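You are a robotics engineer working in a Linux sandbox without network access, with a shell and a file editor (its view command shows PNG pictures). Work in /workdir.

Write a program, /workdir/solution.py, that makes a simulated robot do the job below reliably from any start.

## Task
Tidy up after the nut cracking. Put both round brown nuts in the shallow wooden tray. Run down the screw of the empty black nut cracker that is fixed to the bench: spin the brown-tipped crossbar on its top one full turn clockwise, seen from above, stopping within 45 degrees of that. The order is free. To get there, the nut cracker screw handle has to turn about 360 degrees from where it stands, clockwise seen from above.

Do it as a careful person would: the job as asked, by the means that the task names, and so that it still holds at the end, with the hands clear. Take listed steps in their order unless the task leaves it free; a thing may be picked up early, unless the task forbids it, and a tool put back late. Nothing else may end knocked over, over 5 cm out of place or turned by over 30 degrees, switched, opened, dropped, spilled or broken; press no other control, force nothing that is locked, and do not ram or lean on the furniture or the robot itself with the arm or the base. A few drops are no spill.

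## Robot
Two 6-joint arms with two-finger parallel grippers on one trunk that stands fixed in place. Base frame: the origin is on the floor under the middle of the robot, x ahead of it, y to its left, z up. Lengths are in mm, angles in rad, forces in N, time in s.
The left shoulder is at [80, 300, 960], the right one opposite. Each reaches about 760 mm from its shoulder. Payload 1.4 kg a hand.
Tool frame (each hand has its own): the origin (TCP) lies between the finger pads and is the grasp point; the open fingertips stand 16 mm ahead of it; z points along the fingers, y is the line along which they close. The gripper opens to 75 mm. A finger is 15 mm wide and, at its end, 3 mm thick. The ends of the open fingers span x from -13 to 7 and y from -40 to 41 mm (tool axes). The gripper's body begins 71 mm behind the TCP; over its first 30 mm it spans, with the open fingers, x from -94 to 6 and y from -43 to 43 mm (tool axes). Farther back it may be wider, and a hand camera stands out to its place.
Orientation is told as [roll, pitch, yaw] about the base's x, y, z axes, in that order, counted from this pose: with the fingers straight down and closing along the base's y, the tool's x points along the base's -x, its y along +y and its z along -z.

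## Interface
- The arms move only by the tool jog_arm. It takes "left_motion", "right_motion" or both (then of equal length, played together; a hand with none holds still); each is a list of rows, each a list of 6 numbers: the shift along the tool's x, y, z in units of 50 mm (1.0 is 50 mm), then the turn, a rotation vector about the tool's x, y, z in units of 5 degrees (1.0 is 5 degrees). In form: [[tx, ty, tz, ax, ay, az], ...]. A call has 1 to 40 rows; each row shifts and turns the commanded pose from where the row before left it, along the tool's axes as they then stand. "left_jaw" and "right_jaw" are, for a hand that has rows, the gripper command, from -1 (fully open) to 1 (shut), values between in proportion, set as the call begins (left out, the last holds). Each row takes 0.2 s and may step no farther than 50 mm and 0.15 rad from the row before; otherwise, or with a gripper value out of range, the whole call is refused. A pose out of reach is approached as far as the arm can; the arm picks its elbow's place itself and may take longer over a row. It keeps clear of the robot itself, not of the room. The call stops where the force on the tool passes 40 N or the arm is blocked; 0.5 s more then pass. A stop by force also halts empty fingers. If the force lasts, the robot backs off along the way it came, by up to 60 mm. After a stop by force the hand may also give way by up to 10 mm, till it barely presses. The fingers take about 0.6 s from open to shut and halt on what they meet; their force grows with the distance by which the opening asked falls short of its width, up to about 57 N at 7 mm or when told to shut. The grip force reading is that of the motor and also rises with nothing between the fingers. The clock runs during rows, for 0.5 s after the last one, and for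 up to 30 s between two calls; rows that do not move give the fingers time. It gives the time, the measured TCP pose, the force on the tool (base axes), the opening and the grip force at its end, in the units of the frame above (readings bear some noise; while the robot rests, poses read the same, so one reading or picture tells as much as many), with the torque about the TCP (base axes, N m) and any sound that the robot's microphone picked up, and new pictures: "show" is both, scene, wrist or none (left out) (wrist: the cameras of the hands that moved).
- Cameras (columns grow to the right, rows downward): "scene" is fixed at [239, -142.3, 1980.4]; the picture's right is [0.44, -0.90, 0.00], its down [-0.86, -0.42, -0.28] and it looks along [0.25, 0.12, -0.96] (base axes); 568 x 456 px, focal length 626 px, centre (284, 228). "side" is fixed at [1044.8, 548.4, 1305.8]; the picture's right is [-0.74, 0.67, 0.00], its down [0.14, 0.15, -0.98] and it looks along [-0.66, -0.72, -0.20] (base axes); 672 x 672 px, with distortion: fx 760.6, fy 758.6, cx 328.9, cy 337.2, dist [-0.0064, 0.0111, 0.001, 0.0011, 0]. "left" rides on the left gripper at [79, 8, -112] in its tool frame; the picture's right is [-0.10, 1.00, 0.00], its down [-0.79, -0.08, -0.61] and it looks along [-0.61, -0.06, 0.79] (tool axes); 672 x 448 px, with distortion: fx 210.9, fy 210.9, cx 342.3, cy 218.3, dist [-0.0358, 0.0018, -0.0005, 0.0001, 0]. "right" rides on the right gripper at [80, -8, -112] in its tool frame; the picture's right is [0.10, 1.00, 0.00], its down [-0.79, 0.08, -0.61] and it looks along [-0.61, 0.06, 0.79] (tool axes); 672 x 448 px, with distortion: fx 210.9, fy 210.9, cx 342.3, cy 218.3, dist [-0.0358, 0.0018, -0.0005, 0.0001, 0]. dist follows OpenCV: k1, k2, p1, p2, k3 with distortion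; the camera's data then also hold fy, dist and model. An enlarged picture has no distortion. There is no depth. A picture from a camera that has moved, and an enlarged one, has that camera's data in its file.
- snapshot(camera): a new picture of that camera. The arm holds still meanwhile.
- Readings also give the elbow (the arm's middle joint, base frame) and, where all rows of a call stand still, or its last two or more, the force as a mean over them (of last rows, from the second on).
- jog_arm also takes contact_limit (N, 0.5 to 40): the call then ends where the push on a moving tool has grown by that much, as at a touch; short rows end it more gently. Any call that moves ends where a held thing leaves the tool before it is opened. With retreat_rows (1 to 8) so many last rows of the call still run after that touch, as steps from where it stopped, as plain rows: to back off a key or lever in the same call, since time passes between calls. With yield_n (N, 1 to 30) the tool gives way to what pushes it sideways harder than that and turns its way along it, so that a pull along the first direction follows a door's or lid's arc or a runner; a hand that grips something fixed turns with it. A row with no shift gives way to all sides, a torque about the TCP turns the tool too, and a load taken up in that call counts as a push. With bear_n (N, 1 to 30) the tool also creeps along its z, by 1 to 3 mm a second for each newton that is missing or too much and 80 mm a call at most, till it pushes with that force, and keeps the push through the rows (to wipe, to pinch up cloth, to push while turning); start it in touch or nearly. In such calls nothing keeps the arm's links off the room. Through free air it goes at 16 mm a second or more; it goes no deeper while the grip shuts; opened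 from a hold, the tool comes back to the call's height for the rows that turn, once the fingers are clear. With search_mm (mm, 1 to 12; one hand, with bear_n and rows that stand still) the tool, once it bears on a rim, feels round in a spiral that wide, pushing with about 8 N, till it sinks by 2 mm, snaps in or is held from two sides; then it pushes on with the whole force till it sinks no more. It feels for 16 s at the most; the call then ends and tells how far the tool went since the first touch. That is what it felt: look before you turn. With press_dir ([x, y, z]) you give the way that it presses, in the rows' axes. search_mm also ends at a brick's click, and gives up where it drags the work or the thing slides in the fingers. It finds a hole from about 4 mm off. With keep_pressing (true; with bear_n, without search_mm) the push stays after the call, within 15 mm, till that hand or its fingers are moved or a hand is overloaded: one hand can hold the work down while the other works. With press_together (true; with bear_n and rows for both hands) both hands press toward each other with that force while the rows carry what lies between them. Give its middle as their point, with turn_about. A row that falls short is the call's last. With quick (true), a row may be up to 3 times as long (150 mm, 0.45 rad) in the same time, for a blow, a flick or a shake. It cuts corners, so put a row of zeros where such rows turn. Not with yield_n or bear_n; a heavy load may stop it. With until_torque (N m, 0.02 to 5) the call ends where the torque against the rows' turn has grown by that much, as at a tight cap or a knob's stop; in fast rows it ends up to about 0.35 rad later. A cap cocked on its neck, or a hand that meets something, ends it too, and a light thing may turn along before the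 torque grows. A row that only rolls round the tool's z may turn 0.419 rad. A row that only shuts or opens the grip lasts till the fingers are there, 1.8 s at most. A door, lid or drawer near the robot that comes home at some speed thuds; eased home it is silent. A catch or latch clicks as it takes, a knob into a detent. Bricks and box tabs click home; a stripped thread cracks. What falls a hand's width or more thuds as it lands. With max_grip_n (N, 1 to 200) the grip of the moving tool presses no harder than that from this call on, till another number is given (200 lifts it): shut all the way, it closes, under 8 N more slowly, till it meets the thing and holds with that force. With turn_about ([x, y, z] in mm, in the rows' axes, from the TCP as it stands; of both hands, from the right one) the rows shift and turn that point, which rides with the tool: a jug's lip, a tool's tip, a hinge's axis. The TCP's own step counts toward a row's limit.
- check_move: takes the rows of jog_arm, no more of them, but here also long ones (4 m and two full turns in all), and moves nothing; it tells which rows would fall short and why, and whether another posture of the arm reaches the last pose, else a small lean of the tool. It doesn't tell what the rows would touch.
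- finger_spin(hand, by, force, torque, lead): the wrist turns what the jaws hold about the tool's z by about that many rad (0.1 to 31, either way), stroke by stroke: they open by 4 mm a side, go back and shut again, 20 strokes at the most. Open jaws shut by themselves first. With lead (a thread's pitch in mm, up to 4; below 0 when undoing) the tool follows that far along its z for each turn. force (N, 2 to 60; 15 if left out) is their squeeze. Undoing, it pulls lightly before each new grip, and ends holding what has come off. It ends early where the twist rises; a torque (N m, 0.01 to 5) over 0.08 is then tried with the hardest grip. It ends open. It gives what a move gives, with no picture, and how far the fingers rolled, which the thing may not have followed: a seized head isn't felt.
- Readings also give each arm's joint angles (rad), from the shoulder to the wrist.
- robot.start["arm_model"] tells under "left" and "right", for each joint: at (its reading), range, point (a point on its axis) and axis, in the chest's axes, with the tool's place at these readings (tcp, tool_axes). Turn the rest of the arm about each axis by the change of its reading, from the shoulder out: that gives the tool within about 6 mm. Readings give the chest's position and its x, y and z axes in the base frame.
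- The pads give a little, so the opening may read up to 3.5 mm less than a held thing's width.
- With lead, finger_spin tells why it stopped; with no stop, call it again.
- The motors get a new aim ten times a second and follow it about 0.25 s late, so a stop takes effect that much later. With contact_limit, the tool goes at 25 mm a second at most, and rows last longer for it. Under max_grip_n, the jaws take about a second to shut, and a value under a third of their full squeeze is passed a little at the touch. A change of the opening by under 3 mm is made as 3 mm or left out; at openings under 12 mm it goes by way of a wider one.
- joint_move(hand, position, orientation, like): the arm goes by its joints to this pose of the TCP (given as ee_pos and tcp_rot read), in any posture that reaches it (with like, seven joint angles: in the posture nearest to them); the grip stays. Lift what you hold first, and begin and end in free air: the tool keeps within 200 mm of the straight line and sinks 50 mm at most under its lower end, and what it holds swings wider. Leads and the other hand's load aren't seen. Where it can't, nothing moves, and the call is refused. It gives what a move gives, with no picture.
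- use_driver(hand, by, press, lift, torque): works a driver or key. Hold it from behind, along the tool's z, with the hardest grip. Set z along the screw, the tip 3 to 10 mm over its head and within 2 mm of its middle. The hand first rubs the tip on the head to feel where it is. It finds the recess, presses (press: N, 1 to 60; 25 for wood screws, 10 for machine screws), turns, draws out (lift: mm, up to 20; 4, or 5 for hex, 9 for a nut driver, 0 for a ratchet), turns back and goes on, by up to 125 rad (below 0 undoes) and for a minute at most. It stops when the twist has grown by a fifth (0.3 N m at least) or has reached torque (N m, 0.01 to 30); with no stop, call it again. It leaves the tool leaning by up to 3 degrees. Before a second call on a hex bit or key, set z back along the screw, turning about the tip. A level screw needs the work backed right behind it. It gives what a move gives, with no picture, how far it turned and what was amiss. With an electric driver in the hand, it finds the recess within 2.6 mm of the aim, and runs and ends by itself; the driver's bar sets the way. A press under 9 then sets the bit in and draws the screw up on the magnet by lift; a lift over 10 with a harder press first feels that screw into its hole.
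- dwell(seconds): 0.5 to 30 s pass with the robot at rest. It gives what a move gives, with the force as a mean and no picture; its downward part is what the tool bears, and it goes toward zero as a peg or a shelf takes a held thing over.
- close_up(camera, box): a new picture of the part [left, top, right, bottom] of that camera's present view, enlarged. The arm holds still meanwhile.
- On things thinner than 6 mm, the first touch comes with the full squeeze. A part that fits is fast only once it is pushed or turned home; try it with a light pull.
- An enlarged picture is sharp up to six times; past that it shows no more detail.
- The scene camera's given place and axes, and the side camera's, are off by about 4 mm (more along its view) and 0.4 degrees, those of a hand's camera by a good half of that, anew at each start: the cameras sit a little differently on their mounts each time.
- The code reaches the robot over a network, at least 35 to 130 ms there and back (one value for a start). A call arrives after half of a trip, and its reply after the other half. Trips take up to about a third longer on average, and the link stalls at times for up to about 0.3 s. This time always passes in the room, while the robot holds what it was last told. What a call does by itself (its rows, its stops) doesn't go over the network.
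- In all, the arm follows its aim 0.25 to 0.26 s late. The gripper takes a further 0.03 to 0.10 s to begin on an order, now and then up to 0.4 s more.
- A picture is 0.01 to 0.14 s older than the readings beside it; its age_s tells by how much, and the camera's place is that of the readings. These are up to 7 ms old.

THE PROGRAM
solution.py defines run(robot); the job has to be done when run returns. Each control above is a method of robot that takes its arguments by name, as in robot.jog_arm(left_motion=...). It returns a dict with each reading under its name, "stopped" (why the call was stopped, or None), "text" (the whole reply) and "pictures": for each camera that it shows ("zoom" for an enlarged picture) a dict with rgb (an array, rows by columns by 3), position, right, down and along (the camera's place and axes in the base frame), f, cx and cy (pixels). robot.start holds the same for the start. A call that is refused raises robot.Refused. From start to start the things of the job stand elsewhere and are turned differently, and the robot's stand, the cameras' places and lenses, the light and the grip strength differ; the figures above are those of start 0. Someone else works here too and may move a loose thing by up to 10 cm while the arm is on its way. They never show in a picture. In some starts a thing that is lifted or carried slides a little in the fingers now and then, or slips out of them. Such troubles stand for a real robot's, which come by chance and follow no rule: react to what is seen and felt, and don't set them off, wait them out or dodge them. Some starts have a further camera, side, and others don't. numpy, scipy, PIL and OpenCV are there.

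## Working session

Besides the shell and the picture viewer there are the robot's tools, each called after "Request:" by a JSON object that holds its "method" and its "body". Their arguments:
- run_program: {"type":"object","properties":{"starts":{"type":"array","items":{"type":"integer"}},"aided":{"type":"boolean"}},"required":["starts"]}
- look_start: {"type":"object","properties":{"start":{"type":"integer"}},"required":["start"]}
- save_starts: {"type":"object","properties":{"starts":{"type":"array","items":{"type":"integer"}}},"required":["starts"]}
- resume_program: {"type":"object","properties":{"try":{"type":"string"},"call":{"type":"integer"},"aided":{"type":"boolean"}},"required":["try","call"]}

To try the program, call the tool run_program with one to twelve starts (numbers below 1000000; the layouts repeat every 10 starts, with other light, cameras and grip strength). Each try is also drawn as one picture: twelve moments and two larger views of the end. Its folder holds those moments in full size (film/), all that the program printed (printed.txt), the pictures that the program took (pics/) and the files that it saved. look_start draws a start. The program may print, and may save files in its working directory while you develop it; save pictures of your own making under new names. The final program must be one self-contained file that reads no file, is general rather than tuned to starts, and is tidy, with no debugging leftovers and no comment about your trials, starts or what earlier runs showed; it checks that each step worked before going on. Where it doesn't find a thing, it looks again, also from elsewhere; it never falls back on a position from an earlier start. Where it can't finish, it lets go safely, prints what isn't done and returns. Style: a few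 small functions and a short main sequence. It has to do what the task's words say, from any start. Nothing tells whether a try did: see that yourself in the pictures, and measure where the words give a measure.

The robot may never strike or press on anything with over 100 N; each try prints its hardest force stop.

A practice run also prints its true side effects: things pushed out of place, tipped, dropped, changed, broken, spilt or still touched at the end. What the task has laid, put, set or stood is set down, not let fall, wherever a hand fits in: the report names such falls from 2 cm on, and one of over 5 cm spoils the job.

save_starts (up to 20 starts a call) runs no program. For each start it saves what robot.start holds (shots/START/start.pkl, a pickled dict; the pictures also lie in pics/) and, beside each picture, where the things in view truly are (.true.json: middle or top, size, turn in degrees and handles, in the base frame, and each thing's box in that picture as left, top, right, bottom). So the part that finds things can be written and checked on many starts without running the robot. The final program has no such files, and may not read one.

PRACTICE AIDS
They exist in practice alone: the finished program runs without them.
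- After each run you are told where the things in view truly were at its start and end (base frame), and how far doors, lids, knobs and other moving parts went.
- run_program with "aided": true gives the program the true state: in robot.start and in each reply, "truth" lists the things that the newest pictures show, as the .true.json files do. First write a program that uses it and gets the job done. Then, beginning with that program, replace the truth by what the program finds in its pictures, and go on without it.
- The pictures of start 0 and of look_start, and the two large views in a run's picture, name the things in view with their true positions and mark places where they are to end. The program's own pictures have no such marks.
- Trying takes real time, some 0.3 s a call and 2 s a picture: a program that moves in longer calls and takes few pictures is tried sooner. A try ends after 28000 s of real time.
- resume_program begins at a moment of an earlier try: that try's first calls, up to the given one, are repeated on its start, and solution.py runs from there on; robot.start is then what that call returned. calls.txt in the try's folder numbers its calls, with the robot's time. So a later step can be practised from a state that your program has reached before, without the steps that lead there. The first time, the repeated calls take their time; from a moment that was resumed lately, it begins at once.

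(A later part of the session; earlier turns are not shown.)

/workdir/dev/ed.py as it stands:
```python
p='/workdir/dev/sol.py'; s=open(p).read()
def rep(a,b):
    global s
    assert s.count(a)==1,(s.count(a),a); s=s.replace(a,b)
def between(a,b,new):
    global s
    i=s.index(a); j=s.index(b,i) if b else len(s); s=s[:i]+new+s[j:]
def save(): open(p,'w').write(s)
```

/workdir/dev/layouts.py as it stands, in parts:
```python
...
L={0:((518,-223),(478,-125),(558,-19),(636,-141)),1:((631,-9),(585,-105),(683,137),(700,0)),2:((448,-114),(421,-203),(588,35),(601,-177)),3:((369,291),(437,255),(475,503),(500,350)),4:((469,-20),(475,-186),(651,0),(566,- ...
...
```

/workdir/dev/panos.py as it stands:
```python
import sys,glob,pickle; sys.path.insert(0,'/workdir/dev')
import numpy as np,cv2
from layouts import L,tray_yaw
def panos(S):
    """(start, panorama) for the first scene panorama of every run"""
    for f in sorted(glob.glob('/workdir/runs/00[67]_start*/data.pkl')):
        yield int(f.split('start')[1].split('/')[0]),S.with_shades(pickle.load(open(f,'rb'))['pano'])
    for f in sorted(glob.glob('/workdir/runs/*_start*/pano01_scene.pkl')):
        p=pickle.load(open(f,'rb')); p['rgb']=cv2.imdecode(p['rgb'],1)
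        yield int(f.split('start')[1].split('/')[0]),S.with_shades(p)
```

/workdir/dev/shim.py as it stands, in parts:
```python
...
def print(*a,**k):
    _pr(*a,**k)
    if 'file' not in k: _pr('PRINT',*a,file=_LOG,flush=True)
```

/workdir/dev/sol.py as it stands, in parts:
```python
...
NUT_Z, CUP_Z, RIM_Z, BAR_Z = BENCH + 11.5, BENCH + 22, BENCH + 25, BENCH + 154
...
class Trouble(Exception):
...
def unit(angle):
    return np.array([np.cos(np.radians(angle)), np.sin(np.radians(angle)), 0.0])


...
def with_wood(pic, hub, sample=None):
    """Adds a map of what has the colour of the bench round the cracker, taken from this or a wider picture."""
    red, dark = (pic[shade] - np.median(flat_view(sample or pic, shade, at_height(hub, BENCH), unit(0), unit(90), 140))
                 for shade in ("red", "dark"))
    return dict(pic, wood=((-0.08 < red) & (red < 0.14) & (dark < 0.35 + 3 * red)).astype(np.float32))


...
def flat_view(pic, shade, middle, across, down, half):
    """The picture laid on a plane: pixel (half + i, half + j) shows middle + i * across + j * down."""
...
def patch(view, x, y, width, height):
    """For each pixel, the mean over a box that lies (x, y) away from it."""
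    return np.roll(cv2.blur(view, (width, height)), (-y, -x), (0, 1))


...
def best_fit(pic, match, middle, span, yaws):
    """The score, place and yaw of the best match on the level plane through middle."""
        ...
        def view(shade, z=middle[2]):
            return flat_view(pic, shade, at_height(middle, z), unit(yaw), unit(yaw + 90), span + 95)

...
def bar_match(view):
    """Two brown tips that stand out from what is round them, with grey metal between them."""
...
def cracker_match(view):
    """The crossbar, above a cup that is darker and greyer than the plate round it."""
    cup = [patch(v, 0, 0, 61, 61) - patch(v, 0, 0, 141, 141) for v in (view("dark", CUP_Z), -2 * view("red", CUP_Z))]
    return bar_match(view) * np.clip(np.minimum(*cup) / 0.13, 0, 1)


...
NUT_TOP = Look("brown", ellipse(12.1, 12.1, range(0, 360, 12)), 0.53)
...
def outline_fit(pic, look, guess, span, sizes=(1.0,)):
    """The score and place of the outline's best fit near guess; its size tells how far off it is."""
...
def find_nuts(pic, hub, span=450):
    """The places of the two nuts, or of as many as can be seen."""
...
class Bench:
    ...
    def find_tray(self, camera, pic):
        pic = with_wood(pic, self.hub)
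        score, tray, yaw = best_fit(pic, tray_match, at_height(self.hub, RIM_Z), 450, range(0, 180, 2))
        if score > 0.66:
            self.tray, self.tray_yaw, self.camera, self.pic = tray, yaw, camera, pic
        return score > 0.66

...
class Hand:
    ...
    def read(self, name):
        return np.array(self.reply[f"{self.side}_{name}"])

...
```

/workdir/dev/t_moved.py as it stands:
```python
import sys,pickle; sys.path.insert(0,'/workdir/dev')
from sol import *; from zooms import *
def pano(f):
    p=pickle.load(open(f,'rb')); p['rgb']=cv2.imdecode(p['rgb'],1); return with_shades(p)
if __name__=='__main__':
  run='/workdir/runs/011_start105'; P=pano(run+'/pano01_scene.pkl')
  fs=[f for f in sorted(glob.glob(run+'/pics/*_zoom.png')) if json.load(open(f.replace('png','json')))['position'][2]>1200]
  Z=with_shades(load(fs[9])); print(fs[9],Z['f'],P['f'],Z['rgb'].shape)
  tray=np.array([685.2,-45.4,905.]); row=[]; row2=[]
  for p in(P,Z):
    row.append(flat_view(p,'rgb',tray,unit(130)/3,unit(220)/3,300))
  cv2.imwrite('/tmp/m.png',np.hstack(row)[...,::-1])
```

```bash
cd /workdir/dev; python - <<'E'
from ed import rep, between, save
rep('''    """The score, place and yaw of the best match on the level plane through middle."""
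    best = -np.inf, None, None
''','''    """The score, place and yaw of the best match that the picture shows on a level disc round middle."""
    best = -np.inf, None, None
    disc = cv2.circle(np.zeros((2 * span + 191,) * 2, np.uint8), (span + 95,) * 2, span, 1, -1)
''')
rep('''        _, top, _, (i, j) = cv2.minMaxLoc((match(view) * patch(view("inside"), 0, 0, 81, 81) ** 2)[95:-95, 95:-95])
        if top > best[0]:
            best = top, middle + (i - span) * unit(yaw) + (j - span) * unit(yaw + 90), float(yaw)
''','''        _, top, _, (i, j) = cv2.minMaxLoc(match(view) * patch(view("inside"), 0, 0, 81, 81) ** 2, disc)
        if top > best[0]:
            best = top, middle + (i - span - 95) * unit(yaw) + (j - span - 95) * unit(yaw + 90), float(yaw)
''')
rep('''    """The crossbar, above a cup that is darker and greyer than the plate round it."""
    cup = [patch(v, 0, 0, 61, 61) - patch(v, 0, 0, 141, 141) for v in (view("dark", CUP_Z), -2 * view("red", CUP_Z))]
    return bar_match(view) * np.clip(np.minimum(*cup) / 0.13, 0, 1)
''','''    """The crossbar, brighter than its hub, above a cup that is darker and greyer than the plate round it."""
    dark = view("dark")
    shine = [patch(dark, 0, 0, 13, 13) - patch(dark, x, 0, 23, 7) for x in (-25, 25)]
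    cup = [patch(v, 0, 0, 61, 61) - patch(v, 0, 0, 141, 141) for v in (view("dark", CUP_Z), -2 * view("red", CUP_Z))]
    return bar_match(view) * np.clip(0.6 + 2.5 * np.minimum(*shine), 0, 1) * np.clip(np.minimum(*cup) / 0.12, 0, 1)
''')
rep('''    """The places of the two nuts, or of as many as can be seen."""''','''    """The places of the two nuts, or of as many as can be seen: round, brown and with wood round them."""''')
rep('''    view, inside = (flat_view(pic, shade, middle, unit(0), unit(90), span) for shade in ("brown", "inside"))
    blobs, fits, nuts = (patch(view, 0, 0, 19, 19) - patch(view, 0, 0, 45, 45)) * (patch(inside, 0, 0, 19, 19) > 0.99), [], []
''','''    brown, wood = (flat_view(pic, shade, middle, unit(0), unit(90), span) for shade in ("brown", "wood"))
    weight = np.minimum(1, 0.5 + patch(wood, 0, 0, 51, 51))
    blobs, fits, nuts = weight * (patch(brown, 0, 0, 19, 19) - patch(brown, 0, 0, 45, 45)), [], []
''')
rep('''        fits.append(outline_fit(pic, NUT_TOP, middle + [i - span, j - span, 0], 8))
''','''        score, point = outline_fit(pic, NUT_TOP, middle + [i - span, j - span, 0], 8)
        fits.append((score * weight[j, i], point))
''')
rep('''                continue
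            tray_seen''','''                continue
            pic = with_wood(pic, self.hub)
            tray_seen''')
rep('''    def find_tray(self, camera, pic):
        pic = with_wood(pic, self.hub)
''','''    def find_tray(self, camera, pic):
''')
rep('''np.array([650, 0, BAR_Z]), 520,''','''np.array([560, 0, BAR_Z]), 560,''')
save()
E
cat > t_all2.py <<'E'
# finders on every saved panorama (first and later ones, scene and side)
import sys,re; sys.path.insert(0,'/workdir/dev')
import sol as S, sol_v4 as O
from sol import *
from panos import *
from t_moved import pano
np.set_printoptions(suppress=True,precision=0,linewidth=220)
part=int(sys.argv[1])
if sys.argv[2]=='first':
  for n,(s,P) in enumerate(panos(S)):
    if n%2!=part: continue
    n1,n2,tr,h=L[s%10]
    sc,hub,bar=best_fit(P,cracker_match,np.array([560,0,BAR_Z]),560,range(0,180,6))
    f=best_fit(P,lambda v:(lambda m:cv2.circle(m,cv2.minMaxLoc(m)[3],45,0,-1) if m.max()>0.0 and abs(0)==0 and False else m)(cracker_match(v)),np.array([560,0,BAR_Z]),560,[(bar+a)%180 for a in range(36,150,6)])
    W=with_wood(P,hub); nuts=find_nuts(W,hub)
    e=[min([np.linalg.norm(q[:2]-(hub[:2]-h)-t) for q in nuts]or[999]) for t in(n1,n2)]
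    print(f'{s:4d} cr {sc:.2f} err {np.linalg.norm(hub[:2]-h):.0f} other-yaw {f[0]:.2f}',f[1][:2],len(nuts),np.array(e),flush=True)
else:
  for n,f in enumerate(sorted(glob.glob('/workdir/runs/*/pano*.pkl'))):
    if n%2!=part or 'pano01' in f: continue
    s=int(f.split('start')[1].split('/')[0]); P=pano(f); hub=np.array([*L[s%10][3],BAR_Z],float)
    a=find_nuts(with_wood(P,hub),hub); b=O.find_nuts(P,hub)
    same=len(a)==len(b) and all(min(np.linalg.norm(p-q) for q in b)<3 for p in a)
    print(f[14:],'same' if same else f'DIFF new {np.array(a)[...,:2].tolist()} old {np.array(b)[...,:2].tolist()}',len(a),flush=True)
E
(OMP_NUM_THREADS=1 timeout 560 python t_all2.py 0 first > /tmp/b0.txt 2>&1 &) ; OMP_NUM_THREADS=1 timeout 560 python t_all2.py 1 first > /tmp/b1.txt 2>&1; sleep 12; cat /tmp/b0.txt /tmp/b1.txt | awk '{print $1%10, $0}' | sort -n | cut -c3-
```

```text
   0 cr 1.12 err 7 other-yaw 0.28 [ 647. -170.] 2 [3. 2.]
   0 cr 1.15 err 6 other-yaw 0.29 [ 647. -170.] 2 [2. 1.]
  10 cr 1.18 err 12 other-yaw 0.30 [ 645. -112.] 2 [2. 1.]
  20 cr 1.16 err 4 other-yaw 0.35 [955.  53.] 2 [5. 4.]
 110 cr 1.15 err 8 other-yaw 0.29 [ 618. -149.] 2 [4. 4.]
   1 cr 1.03 err 5 other-yaw 0.34 [675.   7.] 2 [2. 2.]
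  21 cr 1.15 err 8 other-yaw 0.31 [674.   9.] 2 [2. 2.]
  41 cr 0.98 err 9 other-yaw 0.33 [709.  -1.] 2 [4. 3.]
 101 cr 1.08 err 5 other-yaw 0.31 [842. 356.] 2 [1. 2.]
 111 cr 1.16 err 14 other-yaw 0.44 [794. 367.] 2 [5. 6.]
 121 cr 0.96 err 11 other-yaw 0.32 [715.   3.] 2 [1. 1.]
   2 cr 1.00 err 13 other-yaw 0.34 [904.   4.] 2 [4. 5.]
  12 cr 1.17 err 2 other-yaw 0.32 [ 606. -159.] 2 [3. 4.]
  12 cr 1.17 err 2 other-yaw 0.32 [ 606. -159.] 2 [3. 4.]
 112 cr 1.15 err 8 other-yaw 0.25 [ 612. -196.] 2 [4. 4.]
   3 cr 1.12 err 4 other-yaw 0.37 [497. 356.] 2 [3. 2.]
   3 cr 1.12 err 4 other-yaw 0.37 [507. 311.] 2 [3. 3.]
  13 cr 1.13 err 13 other-yaw 0.32 [489. 337.] 2 [6. 6.]
  23 cr 1.15 err 10 other-yaw 0.31 [510. 378.] 2 [1. 0.]
  33 cr 1.11 err 17 other-yaw 0.34 [503. 325.] 2 [6. 7.]
  43 cr 0.68 err 17 other-yaw 0.38 [506. 387.] 2 [2. 3.]
  53 cr 1.09 err 11 other-yaw 0.38 [499. 369.] 2 [6. 5.]
  63 cr 1.10 err 8 other-yaw 0.45 [503. 307.] 2 [7. 6.]
  63 cr 1.11 err 8 other-yaw 0.46 [504. 307.] 2 [7. 6.]
  73 cr 1.15 err 5 other-yaw 0.30 [503. 380.] 2 [1. 1.]
  83 cr 1.14 err 26 other-yaw 0.33 [501. 383.] 2 [7. 7.]
  93 cr 0.98 err 8 other-yaw 0.24 [488. 339.] 2 [1. 2.]
 103 cr 1.10 err 16 other-yaw 0.36 [512. 355.] 2 [7. 7.]
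 113 cr 0.92 err 6 other-yaw 0.33 [500. 344.] 2 [2. 3.]
  24 cr 1.17 err 4 other-yaw 0.42 [877.  52.] 2 [5. 5.]
  44 cr 1.16 err 10 other-yaw 0.38 [893.  51.] 2 [2. 3.]
  44 cr 1.16 err 11 other-yaw 0.38 [893.  51.] 2 [2. 3.]
 104 cr 1.15 err 6 other-yaw 0.28 [892.  55.] 2 [3. 3.]
 114 cr 1.14 err 7 other-yaw 0.27 [ 582. -154.] 2 [2. 1.]
 124 cr 1.13 err 4 other-yaw 0.33 [ 543. -163.] 2 [1. 0.]
   5 cr 1.15 err 6 other-yaw 0.28 [ 669. -228.] 2 [2. 2.]
  15 cr 1.17 err 9 other-yaw 0.47 [956.  -0.] 2 [5. 5.]
  55 cr 1.15 err 8 other-yaw 0.29 [ 629. -215.] 2 [3. 2.]
 105 cr 1.13 err 4 other-yaw 0.25 [ 345. -284.] 2 [3. 2.]
 115 cr 1.00 err 13 other-yaw 0.18 [ 649. -219.] 2 [2. 2.]
  46 cr 1.14 err 2 other-yaw 0.56 [794. 277.] 2 [2. 3.]
 106 cr 1.15 err 6 other-yaw 0.30 [ 738. -107.] 2 [2. 2.]
 126 cr 1.16 err 3 other-yaw 0.64 [835. 264.] 2 [3. 2.]
   7 cr 1.17 err 16 other-yaw 0.31 [ 418. -433.] 2 [3. 3.]
  17 cr 1.17 err 11 other-yaw 0.31 [700. -86.] 2 [4. 3.]
  67 cr 1.16 err 4 other-yaw 0.26 [707. -85.] 2 [4. 2.]
 117 cr 1.04 err 5 other-yaw 0.27 [ 720. -105.] 2 [1. 0.]
 127 cr 1.16 err 11 other-yaw 0.46 [1037.  119.] 2 [4. 3.]
   8 cr 1.16 err 2 other-yaw 0.33 [610. -79.] 2 [3. 3.]
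  48 cr 1.17 err 7 other-yaw 0.35 [911.  90.] 2 [3. 4.]
 128 cr 1.02 err 5 other-yaw 0.20 [604. -98.] 2 [1. 1.]
 138 cr 1.18 err 4 other-yaw 0.46 [921.  88.] 2 [3. 3.]
   9 cr 1.13 err 2 other-yaw 0.38 [ 572. -167.] 2 [4. 3.]
  19 cr 1.15 err 6 other-yaw 0.43 [895.  47.] 2 [5. 5.]
  19 cr 1.16 err 6 other-yaw 0.43 [895.  47.] 2 [5. 6.]
  39 cr 1.16 err 7 other-yaw 0.35 [887.  62.] 2 [4. 3.]
 119 cr 1.15 err 3 other-yaw 0.32 [ 576. -157.] 2 [1. 1.]
 129 cr 1.16 err 6 other-yaw 0.31 [ 573. -164.] 2 [4. 4.]
 139 cr 1.12 err 4 other-yaw 0.21 [875.  38.] 2 [2. 2.]
```

```bash
cd /workdir/dev; (OMP_NUM_THREADS=1 timeout 560 python t_all2.py 0 later > /tmp/c0.txt 2>&1 &) ; OMP_NUM_THREADS=1 timeout 560 python t_all2.py 1 later > /tmp/c1.txt 2>&1; sleep 8; cat /tmp/c0.txt /tmp/c1.txt | grep -c same; cat /tmp/c0.txt /tmp/c1.txt | grep -v "same 2" | sed -E 's/([0-9])\.[0-9]+/\1/g' | sort
```

```text
124
011_start103/pano32_scene.pkl same 1
011_start103/pano33_scene.pkl same 1
011_start103/pano39_scene.pkl same 0
011_start103/pano40_scene.pkl same 0
013_start114/pano11_scene.pkl same 1
013_start117/pano10_scene.pkl same 1
013_start117/pano11_scene.pkl same 1
015_start63/pano15_scene.pkl same 1
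```

```bash
cd /workdir/dev; cp sol.py sol_v5.py; cat build.sh; sh build.sh; grep -c FAULT ../solution.py; python -c "import ast;ast.parse(open('/workdir/solution.py').read())"; wc -l sol.py
```

```text
cat /workdir/dev/sol.py /workdir/dev/shim.py > /workdir/solution.py
0
755 sol.py
```

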